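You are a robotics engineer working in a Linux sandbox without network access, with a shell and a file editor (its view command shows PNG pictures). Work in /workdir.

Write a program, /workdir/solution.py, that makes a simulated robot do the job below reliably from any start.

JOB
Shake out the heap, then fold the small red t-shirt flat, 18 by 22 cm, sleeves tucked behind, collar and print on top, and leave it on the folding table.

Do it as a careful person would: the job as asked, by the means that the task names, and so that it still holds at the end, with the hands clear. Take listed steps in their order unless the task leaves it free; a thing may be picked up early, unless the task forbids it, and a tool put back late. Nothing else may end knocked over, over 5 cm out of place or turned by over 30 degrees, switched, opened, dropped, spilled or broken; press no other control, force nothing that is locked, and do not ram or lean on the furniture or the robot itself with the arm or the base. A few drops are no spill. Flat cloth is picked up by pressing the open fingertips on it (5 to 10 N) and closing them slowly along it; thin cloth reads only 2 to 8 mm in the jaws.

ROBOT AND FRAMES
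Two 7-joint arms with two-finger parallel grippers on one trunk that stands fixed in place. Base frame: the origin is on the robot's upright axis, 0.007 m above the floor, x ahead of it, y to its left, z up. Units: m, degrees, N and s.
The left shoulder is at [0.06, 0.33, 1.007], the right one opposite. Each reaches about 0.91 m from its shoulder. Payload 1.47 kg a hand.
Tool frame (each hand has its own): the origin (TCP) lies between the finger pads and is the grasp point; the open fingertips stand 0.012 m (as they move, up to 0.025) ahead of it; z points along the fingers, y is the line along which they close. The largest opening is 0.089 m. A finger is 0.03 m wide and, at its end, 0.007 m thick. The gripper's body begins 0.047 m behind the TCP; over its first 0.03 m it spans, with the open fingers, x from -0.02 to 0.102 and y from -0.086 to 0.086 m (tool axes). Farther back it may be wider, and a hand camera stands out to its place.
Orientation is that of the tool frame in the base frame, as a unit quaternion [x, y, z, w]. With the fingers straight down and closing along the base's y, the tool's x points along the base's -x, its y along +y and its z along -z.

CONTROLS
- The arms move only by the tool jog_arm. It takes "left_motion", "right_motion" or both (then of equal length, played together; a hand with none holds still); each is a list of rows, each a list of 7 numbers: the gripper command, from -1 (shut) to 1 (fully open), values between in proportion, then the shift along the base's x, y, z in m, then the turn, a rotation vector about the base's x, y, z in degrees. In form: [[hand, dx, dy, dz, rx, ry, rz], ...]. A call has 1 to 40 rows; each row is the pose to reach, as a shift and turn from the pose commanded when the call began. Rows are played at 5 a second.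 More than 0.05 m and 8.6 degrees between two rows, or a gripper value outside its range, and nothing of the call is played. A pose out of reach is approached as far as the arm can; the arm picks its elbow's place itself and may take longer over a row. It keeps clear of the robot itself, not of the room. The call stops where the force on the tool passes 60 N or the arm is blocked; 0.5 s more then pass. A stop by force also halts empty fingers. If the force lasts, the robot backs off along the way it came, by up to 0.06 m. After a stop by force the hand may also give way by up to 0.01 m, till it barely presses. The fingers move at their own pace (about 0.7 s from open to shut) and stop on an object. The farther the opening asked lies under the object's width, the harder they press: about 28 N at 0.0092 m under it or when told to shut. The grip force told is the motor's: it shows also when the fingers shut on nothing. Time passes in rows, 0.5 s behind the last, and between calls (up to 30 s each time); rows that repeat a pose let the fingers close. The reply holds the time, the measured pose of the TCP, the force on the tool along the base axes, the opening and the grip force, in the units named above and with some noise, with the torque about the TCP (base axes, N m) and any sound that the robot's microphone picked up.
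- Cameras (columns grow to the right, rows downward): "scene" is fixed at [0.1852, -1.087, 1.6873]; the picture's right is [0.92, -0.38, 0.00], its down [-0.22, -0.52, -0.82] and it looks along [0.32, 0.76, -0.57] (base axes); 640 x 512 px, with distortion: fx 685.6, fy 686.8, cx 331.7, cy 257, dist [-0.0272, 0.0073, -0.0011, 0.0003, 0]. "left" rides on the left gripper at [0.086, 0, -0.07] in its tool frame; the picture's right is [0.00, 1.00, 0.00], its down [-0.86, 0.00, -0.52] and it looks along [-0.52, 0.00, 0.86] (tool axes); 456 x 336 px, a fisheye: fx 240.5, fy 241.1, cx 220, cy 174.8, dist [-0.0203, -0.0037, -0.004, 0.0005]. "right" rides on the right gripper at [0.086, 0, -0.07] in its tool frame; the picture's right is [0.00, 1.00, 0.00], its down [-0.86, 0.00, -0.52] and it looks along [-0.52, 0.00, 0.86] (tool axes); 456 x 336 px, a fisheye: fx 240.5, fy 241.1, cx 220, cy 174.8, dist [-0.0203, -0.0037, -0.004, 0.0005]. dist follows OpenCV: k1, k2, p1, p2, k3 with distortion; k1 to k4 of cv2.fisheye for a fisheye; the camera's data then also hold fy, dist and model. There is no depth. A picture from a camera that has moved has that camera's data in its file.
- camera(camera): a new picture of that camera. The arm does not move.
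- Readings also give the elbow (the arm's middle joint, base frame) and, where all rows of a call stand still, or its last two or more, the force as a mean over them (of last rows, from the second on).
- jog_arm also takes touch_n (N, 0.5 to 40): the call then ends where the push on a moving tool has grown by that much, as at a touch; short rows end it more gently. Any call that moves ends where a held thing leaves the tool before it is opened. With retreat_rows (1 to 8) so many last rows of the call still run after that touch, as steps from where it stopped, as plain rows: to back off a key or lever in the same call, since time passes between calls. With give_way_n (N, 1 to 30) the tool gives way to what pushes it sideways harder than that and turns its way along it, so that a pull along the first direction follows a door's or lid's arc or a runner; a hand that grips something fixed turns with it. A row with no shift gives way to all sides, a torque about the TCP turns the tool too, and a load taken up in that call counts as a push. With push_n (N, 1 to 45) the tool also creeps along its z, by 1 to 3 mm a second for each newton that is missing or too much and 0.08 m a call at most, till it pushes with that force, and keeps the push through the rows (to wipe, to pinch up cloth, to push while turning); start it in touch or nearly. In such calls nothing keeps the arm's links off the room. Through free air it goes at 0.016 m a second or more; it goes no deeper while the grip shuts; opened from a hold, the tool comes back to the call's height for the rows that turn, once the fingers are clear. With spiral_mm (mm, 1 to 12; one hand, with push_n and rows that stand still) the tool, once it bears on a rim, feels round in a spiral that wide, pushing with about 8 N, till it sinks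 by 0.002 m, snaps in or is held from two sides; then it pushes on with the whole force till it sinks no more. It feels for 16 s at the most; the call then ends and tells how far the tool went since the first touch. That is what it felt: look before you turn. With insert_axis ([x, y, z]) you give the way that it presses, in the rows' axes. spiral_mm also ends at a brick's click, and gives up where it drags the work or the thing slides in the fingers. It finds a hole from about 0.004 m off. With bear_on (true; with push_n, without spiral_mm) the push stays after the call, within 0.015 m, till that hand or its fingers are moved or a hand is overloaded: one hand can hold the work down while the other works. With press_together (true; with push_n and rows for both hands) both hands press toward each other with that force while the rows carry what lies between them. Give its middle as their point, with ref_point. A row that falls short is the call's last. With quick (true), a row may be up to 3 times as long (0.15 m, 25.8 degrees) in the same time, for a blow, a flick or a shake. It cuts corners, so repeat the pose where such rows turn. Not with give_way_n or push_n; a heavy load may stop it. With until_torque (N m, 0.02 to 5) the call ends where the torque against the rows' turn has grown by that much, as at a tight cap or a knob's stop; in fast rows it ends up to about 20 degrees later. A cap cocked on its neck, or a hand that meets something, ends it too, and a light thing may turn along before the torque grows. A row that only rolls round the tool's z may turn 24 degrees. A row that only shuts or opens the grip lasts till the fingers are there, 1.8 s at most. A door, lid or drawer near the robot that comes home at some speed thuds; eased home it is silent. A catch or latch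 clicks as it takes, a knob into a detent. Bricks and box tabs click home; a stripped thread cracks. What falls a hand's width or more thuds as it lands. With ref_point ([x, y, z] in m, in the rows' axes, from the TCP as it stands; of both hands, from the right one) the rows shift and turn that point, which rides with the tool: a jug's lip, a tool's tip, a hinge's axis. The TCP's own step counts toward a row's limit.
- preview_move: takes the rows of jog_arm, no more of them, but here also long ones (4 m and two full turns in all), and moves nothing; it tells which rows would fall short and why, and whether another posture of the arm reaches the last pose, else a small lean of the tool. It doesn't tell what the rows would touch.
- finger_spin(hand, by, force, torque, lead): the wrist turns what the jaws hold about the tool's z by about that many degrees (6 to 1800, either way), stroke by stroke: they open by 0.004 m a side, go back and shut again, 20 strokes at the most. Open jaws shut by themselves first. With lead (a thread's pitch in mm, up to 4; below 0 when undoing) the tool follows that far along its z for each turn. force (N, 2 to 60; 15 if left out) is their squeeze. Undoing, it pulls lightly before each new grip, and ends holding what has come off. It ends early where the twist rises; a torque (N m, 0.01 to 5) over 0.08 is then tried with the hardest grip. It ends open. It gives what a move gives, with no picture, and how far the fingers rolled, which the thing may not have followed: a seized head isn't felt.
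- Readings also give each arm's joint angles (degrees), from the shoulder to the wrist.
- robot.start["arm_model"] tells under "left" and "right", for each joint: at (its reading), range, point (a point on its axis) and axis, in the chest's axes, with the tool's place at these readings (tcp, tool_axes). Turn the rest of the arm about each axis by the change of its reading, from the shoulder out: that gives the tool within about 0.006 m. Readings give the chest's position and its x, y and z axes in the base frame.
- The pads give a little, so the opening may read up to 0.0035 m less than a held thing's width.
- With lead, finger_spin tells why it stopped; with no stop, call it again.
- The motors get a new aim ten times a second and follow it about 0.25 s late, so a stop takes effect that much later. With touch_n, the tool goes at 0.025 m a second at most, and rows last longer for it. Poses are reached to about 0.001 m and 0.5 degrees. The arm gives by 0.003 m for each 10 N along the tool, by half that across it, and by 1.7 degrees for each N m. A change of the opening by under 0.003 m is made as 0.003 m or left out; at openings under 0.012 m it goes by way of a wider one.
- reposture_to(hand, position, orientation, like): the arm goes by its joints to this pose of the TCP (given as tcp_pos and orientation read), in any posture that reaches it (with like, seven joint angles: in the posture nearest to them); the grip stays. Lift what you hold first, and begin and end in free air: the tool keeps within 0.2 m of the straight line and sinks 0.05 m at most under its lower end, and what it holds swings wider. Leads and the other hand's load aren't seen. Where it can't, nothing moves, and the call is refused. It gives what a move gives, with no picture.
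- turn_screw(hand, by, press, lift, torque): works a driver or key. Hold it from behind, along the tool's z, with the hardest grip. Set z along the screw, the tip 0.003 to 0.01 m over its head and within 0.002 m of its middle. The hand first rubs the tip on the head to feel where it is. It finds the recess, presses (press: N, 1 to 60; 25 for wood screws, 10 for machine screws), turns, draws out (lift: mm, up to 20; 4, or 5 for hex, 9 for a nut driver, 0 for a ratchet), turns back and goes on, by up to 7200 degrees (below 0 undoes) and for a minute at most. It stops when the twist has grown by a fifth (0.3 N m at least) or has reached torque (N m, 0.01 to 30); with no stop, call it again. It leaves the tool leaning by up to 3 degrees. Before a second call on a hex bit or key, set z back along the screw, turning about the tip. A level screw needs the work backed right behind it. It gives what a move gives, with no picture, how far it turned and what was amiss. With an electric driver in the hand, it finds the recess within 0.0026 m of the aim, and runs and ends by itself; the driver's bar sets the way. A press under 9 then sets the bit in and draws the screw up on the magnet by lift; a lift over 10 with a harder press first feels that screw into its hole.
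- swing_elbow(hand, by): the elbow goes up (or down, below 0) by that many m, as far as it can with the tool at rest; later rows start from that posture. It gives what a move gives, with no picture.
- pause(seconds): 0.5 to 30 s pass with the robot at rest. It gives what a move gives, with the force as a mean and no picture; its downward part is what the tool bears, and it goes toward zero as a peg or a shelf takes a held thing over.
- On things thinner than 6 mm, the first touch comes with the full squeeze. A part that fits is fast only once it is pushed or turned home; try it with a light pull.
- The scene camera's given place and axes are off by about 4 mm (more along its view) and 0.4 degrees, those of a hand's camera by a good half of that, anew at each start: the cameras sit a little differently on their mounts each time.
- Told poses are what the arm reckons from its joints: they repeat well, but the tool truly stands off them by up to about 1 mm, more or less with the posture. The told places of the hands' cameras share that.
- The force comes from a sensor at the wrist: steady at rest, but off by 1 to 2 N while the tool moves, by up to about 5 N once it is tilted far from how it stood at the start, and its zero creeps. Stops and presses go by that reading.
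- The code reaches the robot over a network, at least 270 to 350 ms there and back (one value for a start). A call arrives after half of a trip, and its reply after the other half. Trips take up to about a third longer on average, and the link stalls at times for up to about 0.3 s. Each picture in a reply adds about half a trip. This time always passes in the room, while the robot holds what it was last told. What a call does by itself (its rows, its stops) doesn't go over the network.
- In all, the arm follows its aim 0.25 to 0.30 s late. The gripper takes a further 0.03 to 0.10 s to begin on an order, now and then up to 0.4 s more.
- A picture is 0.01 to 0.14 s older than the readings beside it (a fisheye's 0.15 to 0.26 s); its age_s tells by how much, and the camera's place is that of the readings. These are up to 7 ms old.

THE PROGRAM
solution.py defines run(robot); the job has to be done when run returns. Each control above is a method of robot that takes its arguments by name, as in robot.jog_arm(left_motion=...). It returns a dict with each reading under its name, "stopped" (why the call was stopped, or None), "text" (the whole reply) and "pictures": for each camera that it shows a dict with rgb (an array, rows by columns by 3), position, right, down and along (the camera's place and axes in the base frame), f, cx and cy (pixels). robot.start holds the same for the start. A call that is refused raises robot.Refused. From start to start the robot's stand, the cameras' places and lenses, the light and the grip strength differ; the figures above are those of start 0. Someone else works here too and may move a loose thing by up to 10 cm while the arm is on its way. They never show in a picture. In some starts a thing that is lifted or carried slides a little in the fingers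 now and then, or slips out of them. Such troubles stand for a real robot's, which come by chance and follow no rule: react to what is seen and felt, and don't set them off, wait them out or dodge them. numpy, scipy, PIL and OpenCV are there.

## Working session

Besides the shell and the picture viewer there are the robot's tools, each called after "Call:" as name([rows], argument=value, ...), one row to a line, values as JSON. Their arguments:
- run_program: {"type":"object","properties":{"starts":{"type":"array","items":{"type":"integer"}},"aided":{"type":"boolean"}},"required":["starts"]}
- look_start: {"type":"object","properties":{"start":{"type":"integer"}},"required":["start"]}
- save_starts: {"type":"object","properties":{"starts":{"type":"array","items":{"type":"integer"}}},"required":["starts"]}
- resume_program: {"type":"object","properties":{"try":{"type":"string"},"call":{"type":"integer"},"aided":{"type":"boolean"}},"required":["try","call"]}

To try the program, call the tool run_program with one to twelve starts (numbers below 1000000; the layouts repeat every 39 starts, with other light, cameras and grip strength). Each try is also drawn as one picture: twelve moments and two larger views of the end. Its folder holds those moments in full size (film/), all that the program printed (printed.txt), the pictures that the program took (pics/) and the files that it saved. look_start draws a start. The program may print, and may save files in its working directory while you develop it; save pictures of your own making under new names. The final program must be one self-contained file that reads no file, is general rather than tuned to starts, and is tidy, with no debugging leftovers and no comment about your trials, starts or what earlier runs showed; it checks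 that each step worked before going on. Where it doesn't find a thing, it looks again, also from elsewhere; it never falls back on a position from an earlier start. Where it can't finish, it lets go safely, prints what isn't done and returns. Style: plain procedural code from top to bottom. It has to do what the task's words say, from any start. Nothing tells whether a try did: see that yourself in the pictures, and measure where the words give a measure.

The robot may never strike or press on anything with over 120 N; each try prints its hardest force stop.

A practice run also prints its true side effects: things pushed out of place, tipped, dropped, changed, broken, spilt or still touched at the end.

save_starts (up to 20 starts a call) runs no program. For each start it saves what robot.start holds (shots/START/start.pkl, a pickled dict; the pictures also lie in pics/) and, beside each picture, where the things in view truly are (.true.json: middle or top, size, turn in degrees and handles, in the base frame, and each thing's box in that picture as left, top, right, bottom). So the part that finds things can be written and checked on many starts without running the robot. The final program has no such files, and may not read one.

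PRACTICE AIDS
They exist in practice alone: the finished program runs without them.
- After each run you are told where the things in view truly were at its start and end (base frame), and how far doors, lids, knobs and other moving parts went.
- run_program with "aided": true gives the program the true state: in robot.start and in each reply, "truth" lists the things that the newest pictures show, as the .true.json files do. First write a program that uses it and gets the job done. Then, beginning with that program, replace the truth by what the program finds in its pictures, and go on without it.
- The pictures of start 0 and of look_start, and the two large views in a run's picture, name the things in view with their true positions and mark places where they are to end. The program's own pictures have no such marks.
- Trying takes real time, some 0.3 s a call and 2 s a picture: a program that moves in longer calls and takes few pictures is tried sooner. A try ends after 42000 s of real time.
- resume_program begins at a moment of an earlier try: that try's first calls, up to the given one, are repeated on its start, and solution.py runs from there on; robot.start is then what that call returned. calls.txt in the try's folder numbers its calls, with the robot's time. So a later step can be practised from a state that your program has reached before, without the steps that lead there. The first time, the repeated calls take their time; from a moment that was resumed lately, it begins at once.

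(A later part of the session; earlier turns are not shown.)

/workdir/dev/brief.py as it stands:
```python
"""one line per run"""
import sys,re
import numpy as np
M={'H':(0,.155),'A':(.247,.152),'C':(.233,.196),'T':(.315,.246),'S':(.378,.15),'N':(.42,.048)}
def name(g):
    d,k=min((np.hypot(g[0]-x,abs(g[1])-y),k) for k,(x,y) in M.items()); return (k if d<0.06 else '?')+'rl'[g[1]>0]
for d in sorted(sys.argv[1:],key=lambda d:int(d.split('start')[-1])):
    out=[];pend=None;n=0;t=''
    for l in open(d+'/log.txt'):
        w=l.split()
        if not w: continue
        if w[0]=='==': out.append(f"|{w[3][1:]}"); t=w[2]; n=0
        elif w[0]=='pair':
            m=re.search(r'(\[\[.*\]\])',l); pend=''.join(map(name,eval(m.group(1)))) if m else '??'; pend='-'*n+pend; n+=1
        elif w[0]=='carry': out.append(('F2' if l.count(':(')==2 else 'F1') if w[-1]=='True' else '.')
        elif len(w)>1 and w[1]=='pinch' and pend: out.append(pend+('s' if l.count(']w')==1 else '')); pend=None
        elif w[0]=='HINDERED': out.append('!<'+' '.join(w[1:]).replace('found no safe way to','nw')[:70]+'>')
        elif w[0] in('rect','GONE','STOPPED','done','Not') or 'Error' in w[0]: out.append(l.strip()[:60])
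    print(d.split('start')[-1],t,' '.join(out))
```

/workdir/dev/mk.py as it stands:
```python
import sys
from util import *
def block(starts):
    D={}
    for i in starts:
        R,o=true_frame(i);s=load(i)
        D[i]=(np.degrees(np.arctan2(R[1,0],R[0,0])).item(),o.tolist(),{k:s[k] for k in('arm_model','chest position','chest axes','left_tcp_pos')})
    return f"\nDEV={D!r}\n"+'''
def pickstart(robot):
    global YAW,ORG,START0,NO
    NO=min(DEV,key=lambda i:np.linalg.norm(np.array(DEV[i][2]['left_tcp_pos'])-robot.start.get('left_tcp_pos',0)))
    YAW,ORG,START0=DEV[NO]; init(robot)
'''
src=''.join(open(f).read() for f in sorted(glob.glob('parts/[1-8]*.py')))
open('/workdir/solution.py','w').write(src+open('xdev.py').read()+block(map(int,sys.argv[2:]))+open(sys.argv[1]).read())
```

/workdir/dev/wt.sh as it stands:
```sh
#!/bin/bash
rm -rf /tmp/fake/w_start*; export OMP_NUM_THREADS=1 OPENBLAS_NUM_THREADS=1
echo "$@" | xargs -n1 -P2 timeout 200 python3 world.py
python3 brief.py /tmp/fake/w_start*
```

```bash
cd /workdir/dev; sed -i "s/{r\['t'\]:.0f}s\",rig\['truth'\]/{rig['now']['t']:.0f}s\",rig['truth']/" xdev.py; grep -n "== s" xdev.py; sed -i "66s/'t':s.r\['t'\],//" world.py; python3 mk.py e11.py 0 1 2 3 4 5 6 7 8 9 10 11; ./wt.sh 0 3
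```

```text
40:        if tag=='top': print(f"== s{rig['n']:03d} {rig['now']['t']:.0f}s",rig['truth'] and rig['truth']['lies_open'])
0 124s |.18 |.43 TlNls |.9 HlHr |.92 F2 |.73 F2 |.53 F1 |.28 rect [0.203, 0.21] !<nw reach the shirt (right reach [-0.134, -0.075, 0.458])> |.28 rect [0.202, 0.21]
3 141s |.16 |.23 ?? |.61 TrHr |.86 HlHr |.86 F1 |.68 F1 |.49 F1 |.25 rect [0.192, 0.21] |.25 rect [0.192, 0.21]
```

```bash
cd /workdir/dev; tail -30 /tmp/fake/w_start0/log.txt; ./wt.sh 1 2 4 5 7 8
```

```text
70s/3 stretch l[-0.11, 0.107, 0.43]w3.0 r[-0.11, -0.227, 0.43]w3.0
76s/3 let_go l[-0.18, 0.045, 0.16]w28.0 r[-0.18, -0.285, 0.16]w28.0
== s011 78s 0.92
   lie 1.332 True down -0.386 0.996 area 0.140 match 0.977
   excess {1:(0.154 0.064) -1:(0.151 0.064)}
   carry {left:([-0.153, 0.046] [-0.001, -0.104]) right:([0.149, 0.131] [-0.002, -0.279])} True
85s/4 pinch l[-0.155, 0.048, 0.045]w3.0 r[0.151, 0.133, 0.045]w3.0
   ease 0.000 ((150 15) (-30 42))
90s/4 let_go l[-0.156, -0.086, 0.16]w28.0 r[0.149, -0.176, 0.16]w28.0
== s014 92s 0.73
   lie [-0.162, -0.102] 359.583
   excess {1:() -1:(0.151 0.064)}
   carry {left:([-0.152, -0.25] [0.001, 0.104]) right:([0.148, -0.338] [0.002, 0.275])} True
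100s/6 pinch l[-0.154, -0.252, 0.046]w3.0 r[0.15, -0.34, 0.045]w3.0
   ease 0.000 ((-150 30) (-105 15))
105s/6 let_go l[-0.189, -0.099, 0.161]w28.0 r[0.093, -0.077, 0.16]w28.0
== s017 107s 0.53
   lie [-0.162, -0.102] 359.583
   excess {1:() -1:()}
   carry {right:([0.236, -0.105] [-0.381, 0.003])} True
114s/6 pinch r[0.238, -0.105, 0.045]w3.0
   ease 0.750 ((-90 42))
120s/6 let_go r[-0.143, -0.102, 0.04]w28.0
== s019 123s 0.28
   rect [0.203, 0.21]
   HINDERED found no safe way to reach the shirt (right reach [-0.134, -0.075, 0.458])
  reposture right [157.6, -5.8, -130.7, 59.4, -13.5, 98.1, 22.7] [18.  4.  4. 60. -8. 97. 20.] 124.5
    -> [17.7, 4.0, 3.5, 59.7, -7.8, 97.4, 19.7] 124.5 None
== s021 124s 0.28
   rect [0.202, 0.21]
1 121s |.21 |.43 HlNr |.64 HlHr |.91 . F2 |.72 F2 |.53 F1 |.27 rect [0.202, 0.21] |.27 rect [0.202, 0.21]
2 181s |.14 |.28 ?? |.59 NrTls |.42 ?? |.71 HlTl |.88 HlHr |.88 F2 |.7 F2 |.51 F1 |.26 rect [0.2, 0.212] |.26 rect [0.2, 0.212]
4 153s |.25 |.37 ?? |.63 NlHl |.81 HlHrs |.95 . F2 |.74 F2 |.55 F1 |.29 rect [0.206, 0.219] |.29 rect [0.206, 0.219]
5 122s |.16 |.45 -?? |.67 HrHl |.94 F2 |.73 F2 |.54 F1 |.28 rect [0.202, 0.214] |.28 rect [0.202, 0.214]
7 245s |.21 |.43 HrNl |.66 HlHr |.92 HrHl |.92 ---HrHl |.92 -----HrNr |.79 |.45 HlNr |.64 HlHr |.92 F1 |.72 F1 |.52 F1 |.27 rect [0.212, 0.198] |.27 rect [0.212, 0.198]
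8 174s |.19 |.21 ?? |.61 ClHl |.88 HrHl |.89 HlHrs |.89 . . F1 |.7 . F2 |.51 F1 |.26 rect [0.198, 0.21] |.26 rect [0.198, 0.21]
```

Call:
run_program(starts=[0,1,2,3,4,5,6,7,8,9,10,11], aided=true)

```text
start 0: the program ran to its end; ended at 248 s after 118 calls; force stops 0; side effects: none; picture: runs/016_start0/film.png
truly, at the start (base frame, m): small red t-shirt middle [0.578, -0.111, 0.872], its own corners (two of the hem, then the upper outer ends) [[0.639, -0.105, 0.848], [0.558, -0.133, 0.883], [0.514, 0.0, 0.847], [0.651, -0.165, 0.847]], the middle of its top edge [0.537, -0.113, 0.855], 21% lying open; towel warmer door middle [0.726, 0.303, 1.045], turned to 0.0 degrees (shut 0.0, open 110.0); towel warmer switch middle [0.725, 0.154, 0.88], turned to -7.0 degrees (shut -7.0, open 7.0)
truly, at the end (base frame, m): folding table top [0.634, -0.115, 0.846], turned -91.0 degrees; small red t-shirt middle [0.659, -0.18, 0.85], its own corners (two of the hem, then the upper outer ends) [[0.861, -0.012, 0.855], [0.577, 0.039, 0.848], [0.436, -0.196, 0.854], [0.86, -0.338, 0.858]], the middle of its top edge [0.603, -0.369, 0.849], 92% lying open; towel warmer door middle [0.726, 0.303, 1.045], turned to 0.0 degrees (shut 0.0, open 110.0); towel warmer switch middle [0.725, 0.154, 0.88], turned to -7.0 degrees (shut -7.0, open 7.0); guest towel middle [0.206, 0.51, 1.098], its own corners [[0.051, 0.501, 0.925], [0.359, 0.498, 0.928], [0.359, 0.521, 0.958], [0.059, 0.521, 0.96]], 5% lying open
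truly, parts that move: towel warmer door turns from 0 (shut) to 110 (open) degrees: 0 at the start, 0 to 0 on the way, 0 at the end; towel warmer switch turns from -7 (shut) to 7 (open) degrees: -7 at the start, -7 to -7 on the way, -7 at the end; tumble dryer water tank slides from 0 (shut) to 200 (open) mm: 0 at the start, 0 to 0 on the way, 0 at the end; tumble dryer program dial turns from 0 (shut) to 315 (open) degrees: 0 at the start, 0 to 0 on the way, 0 at the end

start 1: the program ran to its end; ended at 245 s after 104 calls; force stops 0; side effects: none; picture: runs/016_start1/film.png
truly, at the start (base frame, m): folding table top [0.613, -0.14, 0.846], turned -93.0 degrees; small red t-shirt middle [0.521, -0.137, 0.873], its own corners (two of the hem, then the upper outer ends) [[0.468, -0.227, 0.848], [0.521, -0.184, 0.866], [0.536, -0.261, 0.847], [0.451, -0.052, 0.847]], the middle of its top edge [0.584, -0.145, 0.856], 22% lying open; towel warmer door middle [0.723, 0.274, 1.045], turned to 0.0 degrees (shut 0.0, open 110.0); towel warmer switch middle [0.715, 0.125, 0.88], turned to -7.0 degrees (shut -7.0, open 7.0); guest towel middle [0.211, 0.502, 1.098], its own corners [[0.056, 0.499, 0.925], [0.363, 0.484, 0.928], [0.364, 0.507, 0.958], [0.065, 0.519, 0.959]], 5% lying open
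truly, at the end (base frame, m): folding table top [0.613, -0.14, 0.846], turned -93.0 degrees; small red t-shirt middle [0.588, -0.273, 0.854], its own corners (two of the hem, then the upper outer ends) [[0.435, -0.384, 0.853], [0.595, -0.467, 0.848], [0.827, -0.325, 0.849], [0.505, -0.238, 0.874]], the middle of its top edge [0.676, -0.112, 0.848], 70% lying open; guest towel middle [0.211, 0.502, 1.098], its own corners [[0.056, 0.499, 0.925], [0.363, 0.484, 0.928], [0.364, 0.507, 0.958], [0.065, 0.519, 0.959]], 5% lying open; towel warmer door middle [0.723, 0.274, 1.045], turned to 0.0 degrees (shut 0.0, open 110.0)
truly, parts that move: towel warmer door turns from 0 (shut) to 110 (open) degrees: 0 at the start, 0 to 0 on the way, 0 at the end; towel warmer switch turns from -7 (shut) to 7 (open) degrees: -7 at the start, -7 to -7 on the way, -7 at the end; tumble dryer water tank slides from 0 (shut) to 200 (open) mm: 0 at the start, 0 to 0 on the way, 0 at the end; tumble dryer program dial turns from 0 (shut) to 315 (open) degrees: 0 at the start, 0 to 0 on the way, 0 at the end

start 2: the program ran to its end; ended at 267 s after 114 calls; force stops 0; side effects: none; picture: runs/016_start2/film.png
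truly, at the start (base frame, m): folding table top [0.567, -0.435, 0.85], turned -139.0 degrees; small red t-shirt middle [0.489, -0.373, 0.882], its own corners (two of the hem, then the upper outer ends) [[0.538, -0.385, 0.852], [0.493, -0.366, 0.852], [0.442, -0.283, 0.851], [0.525, -0.449, 0.851]], the middle of its top edge [0.415, -0.367, 0.852], 20% lying open
truly, at the end (base frame, m): folding table top [0.567, -0.435, 0.85], turned -139.0 degrees; small red t-shirt middle [0.418, -0.424, 0.868], its own corners (two of the hem, then the upper outer ends) [[0.334, -0.378, 0.856], [0.447, -0.354, 0.882], [0.424, -0.433, 0.86], [0.389, -0.466, 0.86]], the middle of its top edge [0.368, -0.326, 0.865], 24% lying open; guest towel middle [0.748, 0.301, 1.102], its own corners [[0.637, 0.41, 0.93], [0.841, 0.179, 0.932], [0.858, 0.194, 0.962], [0.658, 0.417, 0.964]], 5% lying open
truly, parts that move: tumble dryer water tank slides from 0 (shut) to 200 (open) mm: 0 at the start, 0 to 0 on the way, 0 at the end; towel warmer door turns from 0 (shut) to 110 (open) degrees: 0 at the start, 0 to 0 on the way, 0 at the end; towel warmer switch turns from -7 (shut) to 7 (open) degrees: -7 at the start, -7 to -7 on the way, -7 at the end; tumble dryer program dial turns from 0 (shut) to 315 (open) degrees: 0 at the start, 0 to 0 on the way, 0 at the end

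start 3: the program ran to its end; ended at 244 s after 109 calls; force stops 0; side effects: none; picture: runs/016_start3/film.png
truly, at the start (base frame, m): folding table top [0.485, 0.448, 0.845], turned -38.0 degrees; small red t-shirt middle [0.386, 0.377, 0.871], its own corners (two of the hem, then the upper outer ends) [[0.416, 0.43, 0.847], [0.407, 0.395, 0.874], [0.332, 0.463, 0.846], [0.476, 0.427, 0.846]], the middle of its top edge [0.364, 0.355, 0.852], 22% lying open; towel warmer switch middle [0.328, 0.684, 0.879], turned to -7.0 degrees (shut -7.0, open 7.0); towel warmer door middle [0.21, 0.776, 1.044], turned to 0.0 degrees (shut 0.0, open 110.0); towel warmer plug middle [0.653, 0.822, 1.045], turned -38.0 degrees; towel warmer cord middle [0.615, 0.815, 0.907]
truly, at the end (base frame, m): folding table top [0.485, 0.448, 0.845], turned -38.0 degrees; small red t-shirt middle [0.454, 0.407, 0.866], its own corners (two of the hem, then the upper outer ends) [[0.533, 0.411, 0.877], [0.351, 0.496, 0.87], [0.437, 0.459, 0.846], [0.64, 0.436, 0.851]], the middle of its top edge [0.461, 0.288, 0.851], 25% lying open
truly, parts that move: towel warmer switch turns from -7 (shut) to 7 (open) degrees: -7 at the start, -7 to -7 on the way, -7 at the end; towel warmer door turns from 0 (shut) to 110 (open) degrees: 0 at the start, 0 to 0 on the way, 0 at the end; tumble dryer water tank slides from 0 (shut) to 200 (open) mm: 0 at the start, 0 to 0 on the way, 0 at the end; tumble dryer program dial turns from 0 (shut) to 315 (open) degrees: 0 at the start, 0 to 0 on the way, 0 at the end

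start 4: the program ran to its end; ended at 312 s after 128 calls; force stops 0; side effects: none; picture: runs/016_start4/film.png
truly, at the start (base frame, m): folding table top [0.609, -0.163, 0.851], turned -94.0 degrees; small red t-shirt middle [0.526, -0.147, 0.877], its own corners (two of the hem, then the upper outer ends) [[0.613, -0.189, 0.86], [0.584, -0.164, 0.876], [0.451, -0.226, 0.867], [0.618, -0.092, 0.852]], the middle of its top edge [0.604, -0.165, 0.888], 22% lying open; towel warmer door middle [0.725, 0.249, 1.05], turned to 0.0 degrees (shut 0.0, open 110.0); towel warmer switch middle [0.715, 0.1, 0.885], turned to -7.0 degrees (shut -7.0, open 7.0)
truly, at the end (base frame, m): folding table top [0.609, -0.163, 0.851], turned -94.0 degrees; small red t-shirt middle [0.515, -0.293, 0.865], its own corners (two of the hem, then the upper outer ends) [[0.384, -0.312, 0.862], [0.396, -0.235, 0.864], [0.59, -0.156, 0.852], [0.556, -0.358, 0.866]], the middle of its top edge [0.394, -0.284, 0.862], 32% lying open; towel warmer door middle [0.725, 0.249, 1.05], turned to 0.0 degrees (shut 0.0, open 110.0); towel warmer cord middle [0.986, -0.063, 0.913]; guest towel middle [0.217, 0.485, 1.103], its own corners [[0.062, 0.484, 0.93], [0.369, 0.464, 0.933], [0.37, 0.487, 0.963], [0.071, 0.503, 0.965]], 5% lying open
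truly, parts that move: towel warmer door turns from 0 (shut) to 110 (open) degrees: 0 at the start, 0 to 0 on the way, 0 at the end; towel warmer switch turns from -7 (shut) to 7 (open) degrees: -7 at the start, -7 to -7 on the way, -7 at the end; tumble dryer water tank slides from 0 (shut) to 200 (open) mm: 0 at the start, 0 to 0 on the way, 0 at the end; tumble dryer program dial turns from 0 (shut) to 315 (open) degrees: 0 at the start, 0 to 0 on the way, 0 at the end

start 5: the program ran to its end; ended at 259 s after 119 calls; force stops 0; side effects: none; picture: runs/016_start5/film.png
truly, at the start (base frame, m): small red t-shirt middle [0.521, 0.316, 0.887], its own corners (two of the hem, then the upper outer ends) [[0.502, 0.327, 0.856], [0.509, 0.281, 0.857], [0.541, 0.376, 0.856], [0.444, 0.286, 0.856]], the middle of its top edge [0.493, 0.383, 0.862], 19% lying open; towel warmer door middle [0.376, 0.703, 1.054], turned to 0.0 degrees (shut 0.0, open 110.0); towel warmer switch middle [0.473, 0.59, 0.889], turned to -7.0 degrees (shut -7.0, open 7.0)
truly, at the end (base frame, m): folding table top [0.581, 0.327, 0.855], turned -50.0 degrees; small red t-shirt middle [0.691, 0.136, 0.861], its own corners (two of the hem, then the upper outer ends) [[0.96, 0.209, 0.859], [0.711, 0.394, 0.866], [0.448, 0.165, 0.852], [0.709, 0.028, 0.856]], the middle of its top edge [0.61, -0.008, 0.857], 81% lying open
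truly, parts that move: towel warmer door turns from 0 (shut) to 110 (open) degrees: 0 at the start, 0 to 0 on the way, 0 at the end; towel warmer switch turns from -7 (shut) to 7 (open) degrees: -7 at the start, -7 to -7 on the way, -7 at the end; tumble dryer water tank slides from 0 (shut) to 200 (open) mm: 0 at the start, 0 to 0 on the way, 0 at the end; tumble dryer program dial turns from 0 (shut) to 315 (open) degrees: 0 at the start, 0 to 0 on the way, 0 at the end

start 6: the program ran to its end; ended at 302 s after 122 calls; force stops 0; side effects: none; picture: runs/016_start6/film.png
truly, at the start (base frame, m): folding table top [0.506, 0.429, 0.858], turned -41.0 degrees; small red t-shirt middle [0.389, 0.384, 0.889], its own corners (two of the hem, then the upper outer ends) [[0.404, 0.442, 0.859], [0.383, 0.412, 0.867], [0.3, 0.379, 0.859], [0.476, 0.409, 0.859]], the middle of its top edge [0.37, 0.328, 0.866], 18% lying open; towel warmer door middle [0.246, 0.769, 1.057], turned to 0.0 degrees (shut 0.0, open 110.0); towel warmer switch middle [0.359, 0.671, 0.892], turned to -7.0 degrees (shut -7.0, open 7.0); towel warmer plug middle [0.69, 0.795, 1.058], turned -41.0 degrees
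truly, at the end (base frame, m): folding table top [0.506, 0.429, 0.858], turned -41.0 degrees; small red t-shirt middle [0.599, 0.37, 0.866], its own corners (two of the hem, then the upper outer ends) [[0.507, 0.218, 0.88], [0.423, 0.242, 0.864], [0.677, 0.458, 0.869], [0.706, 0.431, 0.873]], the middle of its top edge [0.739, 0.491, 0.859], 51% lying open; towel warmer plug middle [0.69, 0.795, 1.058], turned -41.0 degrees; towel warmer cord middle [0.652, 0.79, 0.919]; towel warmer switch middle [0.359, 0.671, 0.892], turned to -7.0 degrees (shut -7.0, open 7.0)
truly, parts that move: towel warmer door turns from 0 (shut) to 110 (open) degrees: 0 at the start, 0 to 0 on the way, 0 at the end; towel warmer switch turns from -7 (shut) to 7 (open) degrees: -7 at the start, -7 to -7 on the way, -7 at the end; tumble dryer water tank slides from 0 (shut) to 200 (open) mm: 0 at the start, 0 to 0 on the way, 0 at the end; tumble dryer program dial turns from 0 (shut) to 315 (open) degrees: 0 at the start, 0 to 0 on the way, 0 at the end

start 7: the program ran to its end; ended at 254 s after 106 calls; force stops 0; side effects: none; picture: runs/016_start7/film.png
truly, at the start (base frame, m): folding table top [0.439, -0.487, 0.859], turned -129.0 degrees; small red t-shirt middle [0.354, -0.385, 0.889], its own corners (two of the hem, then the upper outer ends) [[0.425, -0.422, 0.86], [0.356, -0.397, 0.86], [0.31, -0.337, 0.86], [0.343, -0.482, 0.86]], the middle of its top edge [0.265, -0.35, 0.855], 19% lying open; guest towel middle [0.492, 0.269, 1.11], its own corners [[0.365, 0.358, 0.938], [0.605, 0.164, 0.94], [0.618, 0.182, 0.971], [0.384, 0.369, 0.972]], 5% lying open
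truly, at the end (base frame, m): folding table top [0.439, -0.487, 0.859], turned -129.0 degrees; small red t-shirt middle [0.296, -0.466, 0.871], its own corners (two of the hem, then the upper outer ends) [[0.4, -0.37, 0.86], [0.353, -0.269, 0.867], [0.369, -0.527, 0.864], [0.288, -0.635, 0.862]], the middle of its top edge [0.153, -0.559, 0.865], 40% lying open; guest towel middle [0.492, 0.269, 1.11], its own corners [[0.365, 0.358, 0.938], [0.605, 0.164, 0.94], [0.618, 0.182, 0.971], [0.384, 0.369, 0.972]], 5% lying open
truly, parts that move: towel warmer door turns from 0 (shut) to 110 (open) degrees: 0 at the start, 0 to 0 on the way, 0 at the end; towel warmer switch turns from -7 (shut) to 7 (open) degrees: -7 at the start, -7 to -7 on the way, -7 at the end; tumble dryer water tank slides from 0 (shut) to 200 (open) mm: 0 at the start, 0 to 0 on the way, 0 at the end; tumble dryer program dial turns from 0 (shut) to 315 (open) degrees: 0 at the start, 0 to 0 on the way, 0 at the end

start 8: the program ran to its end; ended at 240 s after 115 calls; force stops 0; side effects: none; picture: runs/016_start8/film.png
truly, at the start (base frame, m): folding table top [0.64, -0.172, 0.855], turned -95.0 degrees; small red t-shirt middle [0.554, -0.071, 0.882], its own corners (two of the hem, then the upper outer ends) [[0.514, -0.005, 0.874], [0.557, -0.041, 0.9], [0.533, -0.176, 0.859], [0.48, -0.001, 0.856]], the middle of its top edge [0.526, -0.044, 0.856], 20% lying open
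truly, at the end (base frame, m): folding table top [0.64, -0.172, 0.855], turned -95.0 degrees; small red t-shirt middle [0.575, -0.187, 0.86], its own corners (two of the hem, then the upper outer ends) [[0.706, -0.411, 0.863], [0.826, -0.124, 0.856], [0.619, 0.016, 0.86], [0.478, -0.357, 0.86]], the middle of its top edge [0.501, -0.099, 0.863], 76% lying open; guest towel middle [0.261, 0.484, 1.107], its own corners [[0.106, 0.486, 0.934], [0.413, 0.46, 0.937], [0.414, 0.483, 0.967], [0.115, 0.505, 0.968]], 5% lying open; towel warmer door middle [0.764, 0.238, 1.054], turned to 0.0 degrees (shut 0.0, open 110.0)
truly, parts that move: towel warmer door turns from 0 (shut) to 110 (open) degrees: 0 at the start, 0 to 0 on the way, 0 at the end; towel warmer switch turns from -7 (shut) to 7 (open) degrees: -7 at the start, -7 to -7 on the way, -7 at the end; tumble dryer water tank slides from 0 (shut) to 200 (open) mm: 0 at the start, 0 to 0 on the way, 0 at the end; tumble dryer program dial turns from 0 (shut) to 315 (open) degrees: 0 at the start, 0 to 0 on the way, 0 at the end

start 9: the program ran to its end; ended at 266 s after 107 calls; force stops 0; side effects: race tee on the floor; picture: runs/016_start9/film.png
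truly, at the start (base frame, m): folding table top [0.638, -0.191, 0.858], turned -97.0 degrees; small red t-shirt middle [0.543, -0.164, 0.886], its own corners (two of the hem, then the upper outer ends) [[0.525, -0.238, 0.866], [0.534, -0.237, 0.863], [0.548, -0.267, 0.859], [0.491, -0.07, 0.859]], the middle of its top edge [0.6, -0.168, 0.872], 21% lying open; towel warmer switch middle [0.756, 0.067, 0.892], turned to -7.0 degrees (shut -7.0, open 7.0); towel warmer door middle [0.773, 0.215, 1.057], turned to 0.0 degrees (shut 0.0, open 110.0)
truly, at the end (base frame, m): folding table top [0.638, -0.191, 0.858], turned -97.0 degrees; small red t-shirt middle [0.383, -0.266, 0.028], its own corners (two of the hem, then the upper outer ends) [[0.523, -0.243, 0.01], [0.504, -0.258, 0.033], [0.332, -0.14, 0.01], [0.278, -0.286, 0.021]], the middle of its top edge [0.348, -0.224, 0.071], 26% lying open
truly, parts that move: towel warmer switch turns from -7 (shut) to 7 (open) degrees: -7 at the start, -7 to -7 on the way, -7 at the end; towel warmer door turns from 0 (shut) to 110 (open) degrees: 0 at the start, 0 to 0 on the way, 0 at the end; tumble dryer water tank slides from 0 (shut) to 200 (open) mm: 0 at the start, 0 to 0 on the way, 0 at the end; tumble dryer program dial turns from 0 (shut) to 315 (open) degrees: 0 at the start, 0 to 0 on the way, 0 at the end

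start 10: the program ran to its end; ended at 302 s after 136 calls; force stops 0; side effects: none; picture: runs/016_start10/film.png
truly, at the start (base frame, m): folding table top [0.536, 0.378, 0.861], turned -46.0 degrees; small red t-shirt middle [0.439, 0.365, 0.893], its own corners (two of the hem, then the upper outer ends) [[0.437, 0.315, 0.863], [0.411, 0.36, 0.883], [0.508, 0.317, 0.863], [0.35, 0.355, 0.862]], the middle of its top edge [0.514, 0.419, 0.866], 18% lying open; towel warmer switch middle [0.411, 0.632, 0.895], turned to -7.0 degrees (shut -7.0, open 7.0); towel warmer door middle [0.307, 0.739, 1.06], turned to 0.0 degrees (shut 0.0, open 110.0); towel warmer plug middle [0.752, 0.727, 1.061], turned -46.0 degrees; towel warmer cord middle [0.713, 0.725, 0.923]
truly, at the end (base frame, m): folding table top [0.536, 0.378, 0.861], turned -46.0 degrees; small red t-shirt middle [0.615, 0.274, 0.876], its own corners (two of the hem, then the upper outer ends) [[0.526, 0.16, 0.868], [0.459, 0.244, 0.877], [0.578, 0.369, 0.886], [0.668, 0.244, 0.868]], the middle of its top edge [0.561, 0.241, 0.88], 34% lying open; towel warmer plug middle [0.752, 0.727, 1.061], turned -46.0 degrees; towel warmer cord middle [0.713, 0.725, 0.923]; hand towel middle [1.052, 0.154, 0.863], its own corners [[1.295, 0.169, 0.867], [1.087, 0.387, 0.855], [0.825, 0.136, 0.844], [1.032, -0.064, 0.877]], 100% lying open
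truly, parts that move: towel warmer switch turns from -7 (shut) to 7 (open) degrees: -7 at the start, -7 to -7 on the way, -7 at the end; towel warmer door turns from 0 (shut) to 110 (open) degrees: 0 at the start, 0 to 0 on the way, 0 at the end; tumble dryer water tank slides from 0 (shut) to 200 (open) mm: 0 at the start, 0 to 0 on the way, 0 at the end; tumble dryer program dial turns from 0 (shut) to 315 (open) degrees: 0 at the start, 0 to 0 on the way, 0 at the end

start 11: the program ran to its end; ended at 310 s after 128 calls; force stops 0; side effects: none; picture: runs/016_start11/film.png
truly, at the start (base frame, m): folding table top [0.611, -0.363, 0.844], turned -139.0 degrees; small red t-shirt middle [0.579, -0.236, 0.873], its own corners (two of the hem, then the upper outer ends) [[0.523, -0.213, 0.846], [0.561, -0.236, 0.846], [0.538, -0.351, 0.846], [0.618, -0.126, 0.845]], the middle of its top edge [0.61, -0.23, 0.849], 22% lying open
truly, at the end (base frame, m): folding table top [0.611, -0.363, 0.844], turned -139.0 degrees; small red t-shirt middle [0.551, -0.454, 0.854], its own corners (two of the hem, then the upper outer ends) [[0.325, -0.35, 0.859], [0.449, -0.294, 0.858], [0.647, -0.536, 0.873], [0.567, -0.568, 0.877]], the middle of its top edge [0.688, -0.57, 0.846], 56% lying open; tumble dryer water tank middle [0.157, -0.62, 0.763], slid to 0.0 (shut 0.0, open 0.2)
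truly, parts that move: tumble dryer water tank slides from 0 (shut) to 200 (open) mm: 0 at the start, 0 to 0 on the way, 0 at the end; towel warmer door turns from 0 (shut) to 110 (open) degrees: 0 at the start, 0 to 0 on the way, 0 at the end; towel warmer switch turns from -7 (shut) to 7 (open) degrees: -7 at the start, -7 to -7 on the way, -7 at the end; tumble dryer program dial turns from 0 (shut) to 315 (open) degrees: 0 at the start, 0 to 0 on the way, 0 at the end
```

```bash
cd /workdir/dev; python3 brief.py ../runs/016_start*; cat tops.py; cat fv.py
```

```text
0 248s |.21 |.42 ?? !<did not get the shirt onto the table (left room [0.04, 0.157, 0.208])> |.39 ?? !<did not get the shirt onto the table (left room [0.08, 0.214, 0.284])> |.44 NrTr |.73 CrHr |.76 HrHl |.91 -HlSls |.92
1 244s |.22 |.39 ?? |.67 NrTr |.85 -AlHl |.81 NlTr |.81 -SlHl |.73 TrHr |.7
2 266s |.2 |.34 ?? |.66 ?lTrs |.84 ClHl |.68 ?lHr |.74 F2 |.61 F2 |.42 F1 |.22 rect [0.2, 0.2] |.24 rect [0.198, 0.2]
3 244s |.22 |.36 ?? |.68 TlHl |.85 HrHl |.75 ---NrHr |.77 HlHr |.71 Tl?l STOPPED stopped in row 3 (left hand): the held thing left th !<lost hold of the cloth (left room [0.023, 0.142, 0.125])> |.25
4 301s |.22 |.45 NrTl |.77 ClHls |.89 HlHr |.9 F2 |.76 F2 |.56 F1 |.52 F1 |.5 F1 |.52 F1 |.51 F1 |.3 rect [0.243, 0.22]
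5 258s |.19 |.35 ?? |.65 TrHr |.86 TlHl |.87 Hr?l |.8 NrHr |.71 -TlNr |.81
6 282s |.18 |.27 ?? |.38 ?? |.44 NrTl |.73 -HrNr |.61 HlHr |.86 F2 |.65 F2 |.52 F1
7 253s |.19 |.26 ?? !<did not get the shirt onto the table (right room [-0.07, 0.18, 0.045])> |.37 ?? |.57 ?rTr |.54 ?rTl |.58 ---ArNl !<lost hold of the cloth (arms [-0.184, -0.147, 0.064])> |.57 ---?rNr |.4
8 240s |.2 |.31 -?? !<did not get the shirt onto the table (left room [0.145, 0.095, 0.316])> |.39 ?? |.94 NlHl |.67 ?lHrs |.58 ?? |.66 NlTr |.76
9 266s |.21 |.45 ?? !<did not get the shirt onto the table (left room [0.011, 0.159, 0.208])> |.42 ?? |.66 HlHr |.89 . F2 |.69 F2 STOPPED stopped in row 6 (left hand): the arm was blocked; t !<was stopped trying to look at the table (arms [-0.083, -0.2, 0.193])> STOPPED stopped in row 8 (left hand): the arm was blocked; t !<was stopped trying to look at the table (left room [-0.303, 0.198, 0.1> STOPPED stopped in row 7 (left hand): the arm was blocked; t !<was stopped trying to look at the table (left room [-0.321, 0.12, 0.26> STOPPED stopped in row 8 (left hand): the arm was blocked (f !<was stopped trying to look at the table (left room [-0.282, 0.165, 0.3> |.57 F1 |.52 F1 |.26 GONE
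10 292s |.18 |.4 ?? |.56 Hl?l |.52 TlSrs |.75 HrCr |.76 HlHr |.82 F2 |.7 F2 |.55 F1 |.31 rect [0.208, 0.245]
11 290s |.22 |.33 ?? |.51 |.51 HlTl |.75 SlTrs |.73 ClHl |.62 ?lHr |.84 F1 |.7 F1 |.6 F1 |.56 F1
"""tops.py cols width run... : top views of runs with the pinch places"""
from dv import *
def jogs(d):
    out=[]
    with open(d+'/jogs.pk','rb') as f:
        try:
            while 1: out.append(pickle.load(f))
        except EOFError: return out
if __name__=='__main__':
  ims=[];lab=[]
  for r in sys.argv[3:]:
    d=r if '/' in r else '../runs/'+r; J=jogs(d); fs=sorted(glob.glob(d+'/s*_top_*')); T=[pickle.load(open(f,'rb'))['r']['t'] for f in fs]+[1e9]
    for k,f in enumerate(fs):
        if k and T[k]-T[k-1]<4.5: continue
        v=view_of(f); im=draw(v,None); nxt=[t for t in T if t>T[k]+4.5][0]
        for a,kw,b in J:
            if 'push_n' in kw and T[k]<b['t']<nxt:
                for h in HANDS:
                    if h+'_motion' in kw:
                        p=to_table(b[h+'_tcp_pos']); y=(rig['axes'].T@Rotation.from_quat(b[h+'_orientation']).as_matrix())[:,1]*0.02
                        cv2.line(im,px(p-y),px(p+y),(0,200,0),2); cv2.putText(im,f"{h[0]}{b[h+'_gripper_width']*1000:.1f}",px(p+[0.025,0.02,0]),0,0.45,(255,0,0),1)
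        ims.append(crop(im)); lab.append(r.split('start')[-1]+f.split('/')[-1][:4]+f" {T[k]:.0f}s")
  tile(ims,int(sys.argv[1]),int(sys.argv[2]),labels=lab)
from dv import *
ims=[]
for f in sys.argv[3:]:
    v=view_of(f); v['shirt']=shirt_cells(v); L=recognise(v); im=draw(v)
    cv2.polylines(im,[np.array([px(p) for p in placed(L,CUT)])],True,(255,0,0) if L['face_up'] else (0,160,0),1); ims.append(crop(im))
tile(ims,int(sys.argv[1]),int(sys.argv[2]),labels=[f.split('start')[-1][:8] for f in sys.argv[3:]])
```

```bash
cd /workdir/dev; python3 tops.py 7 280 016_start2 016_start4 016_start6
```

```text
(no output)
```

View /workdir/pics/a.png

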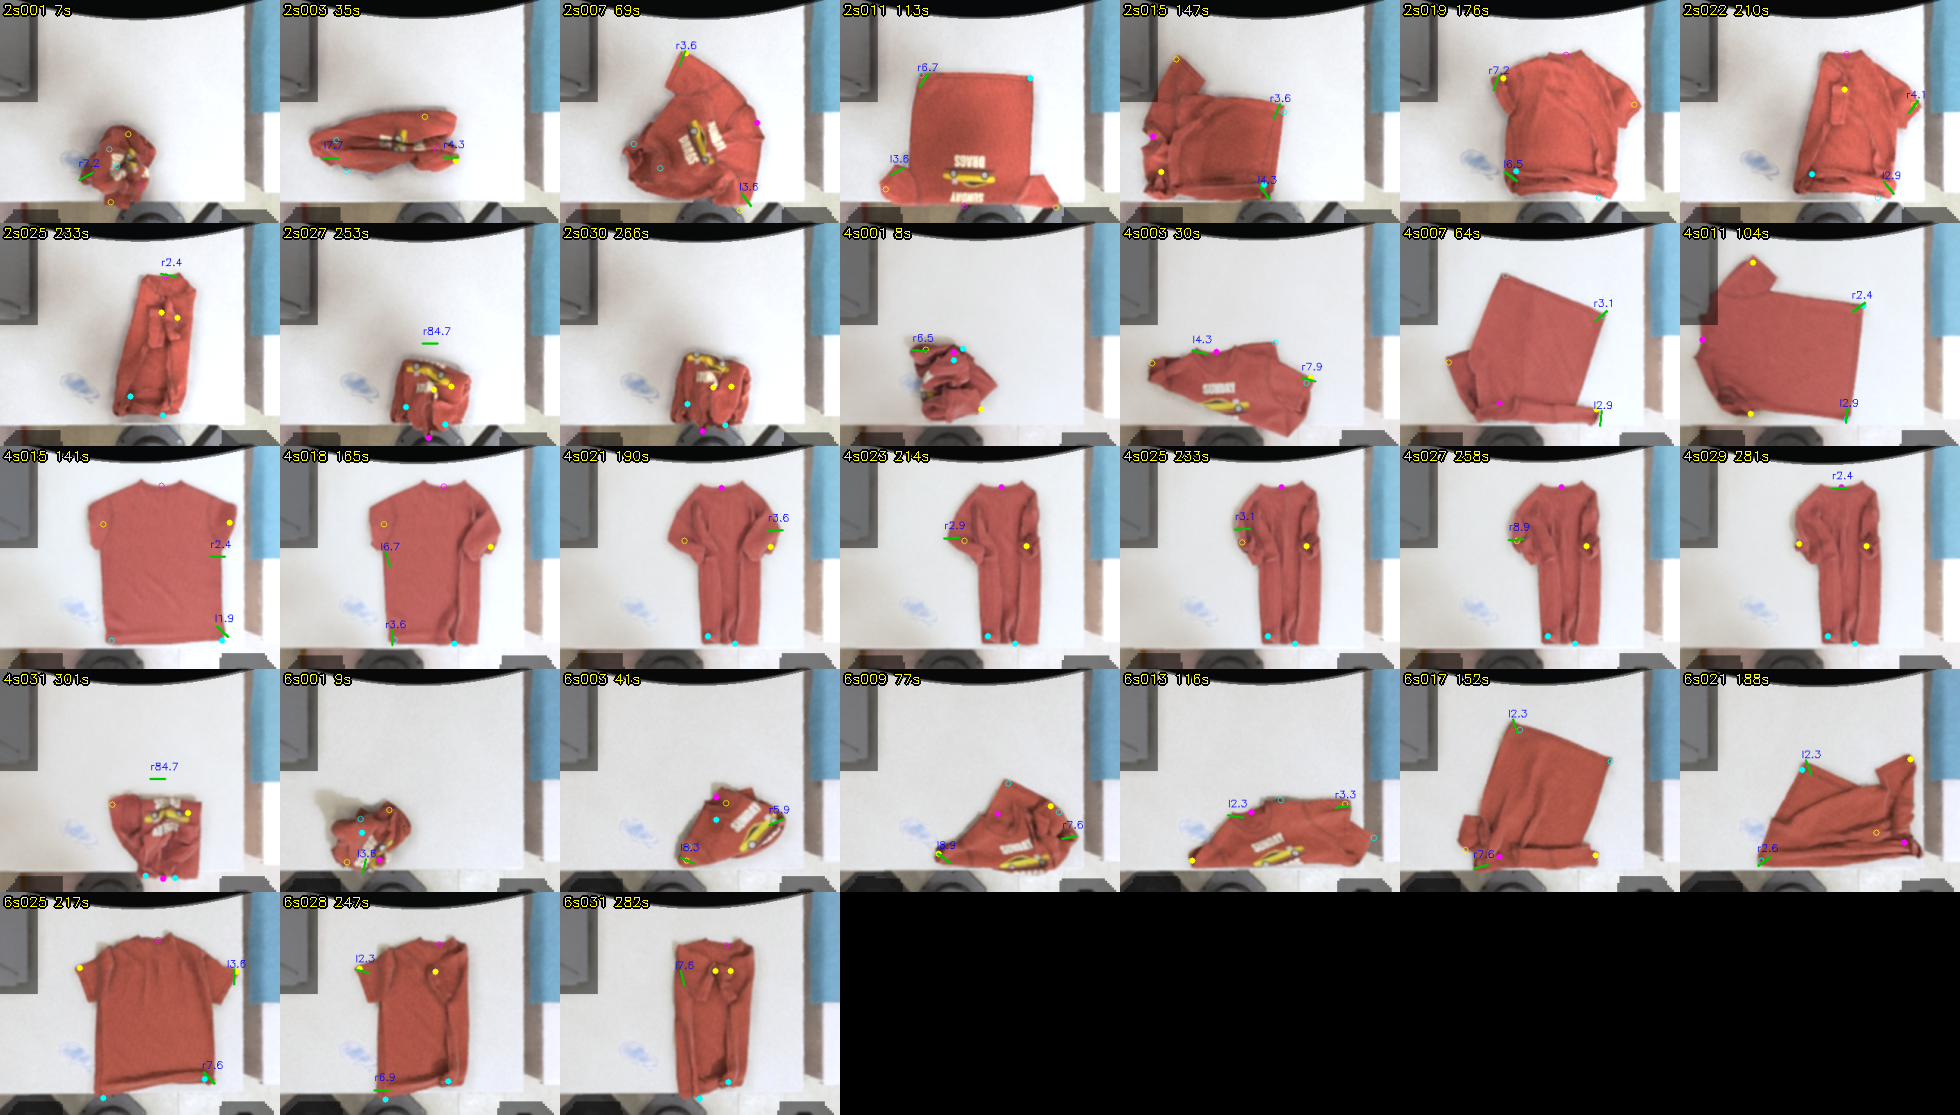

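```bash
cd /workdir/dev; python3 tops.py 8 240 016_start0 016_start1 016_start3 016_start5 016_start8
```

```text
(no output)
```

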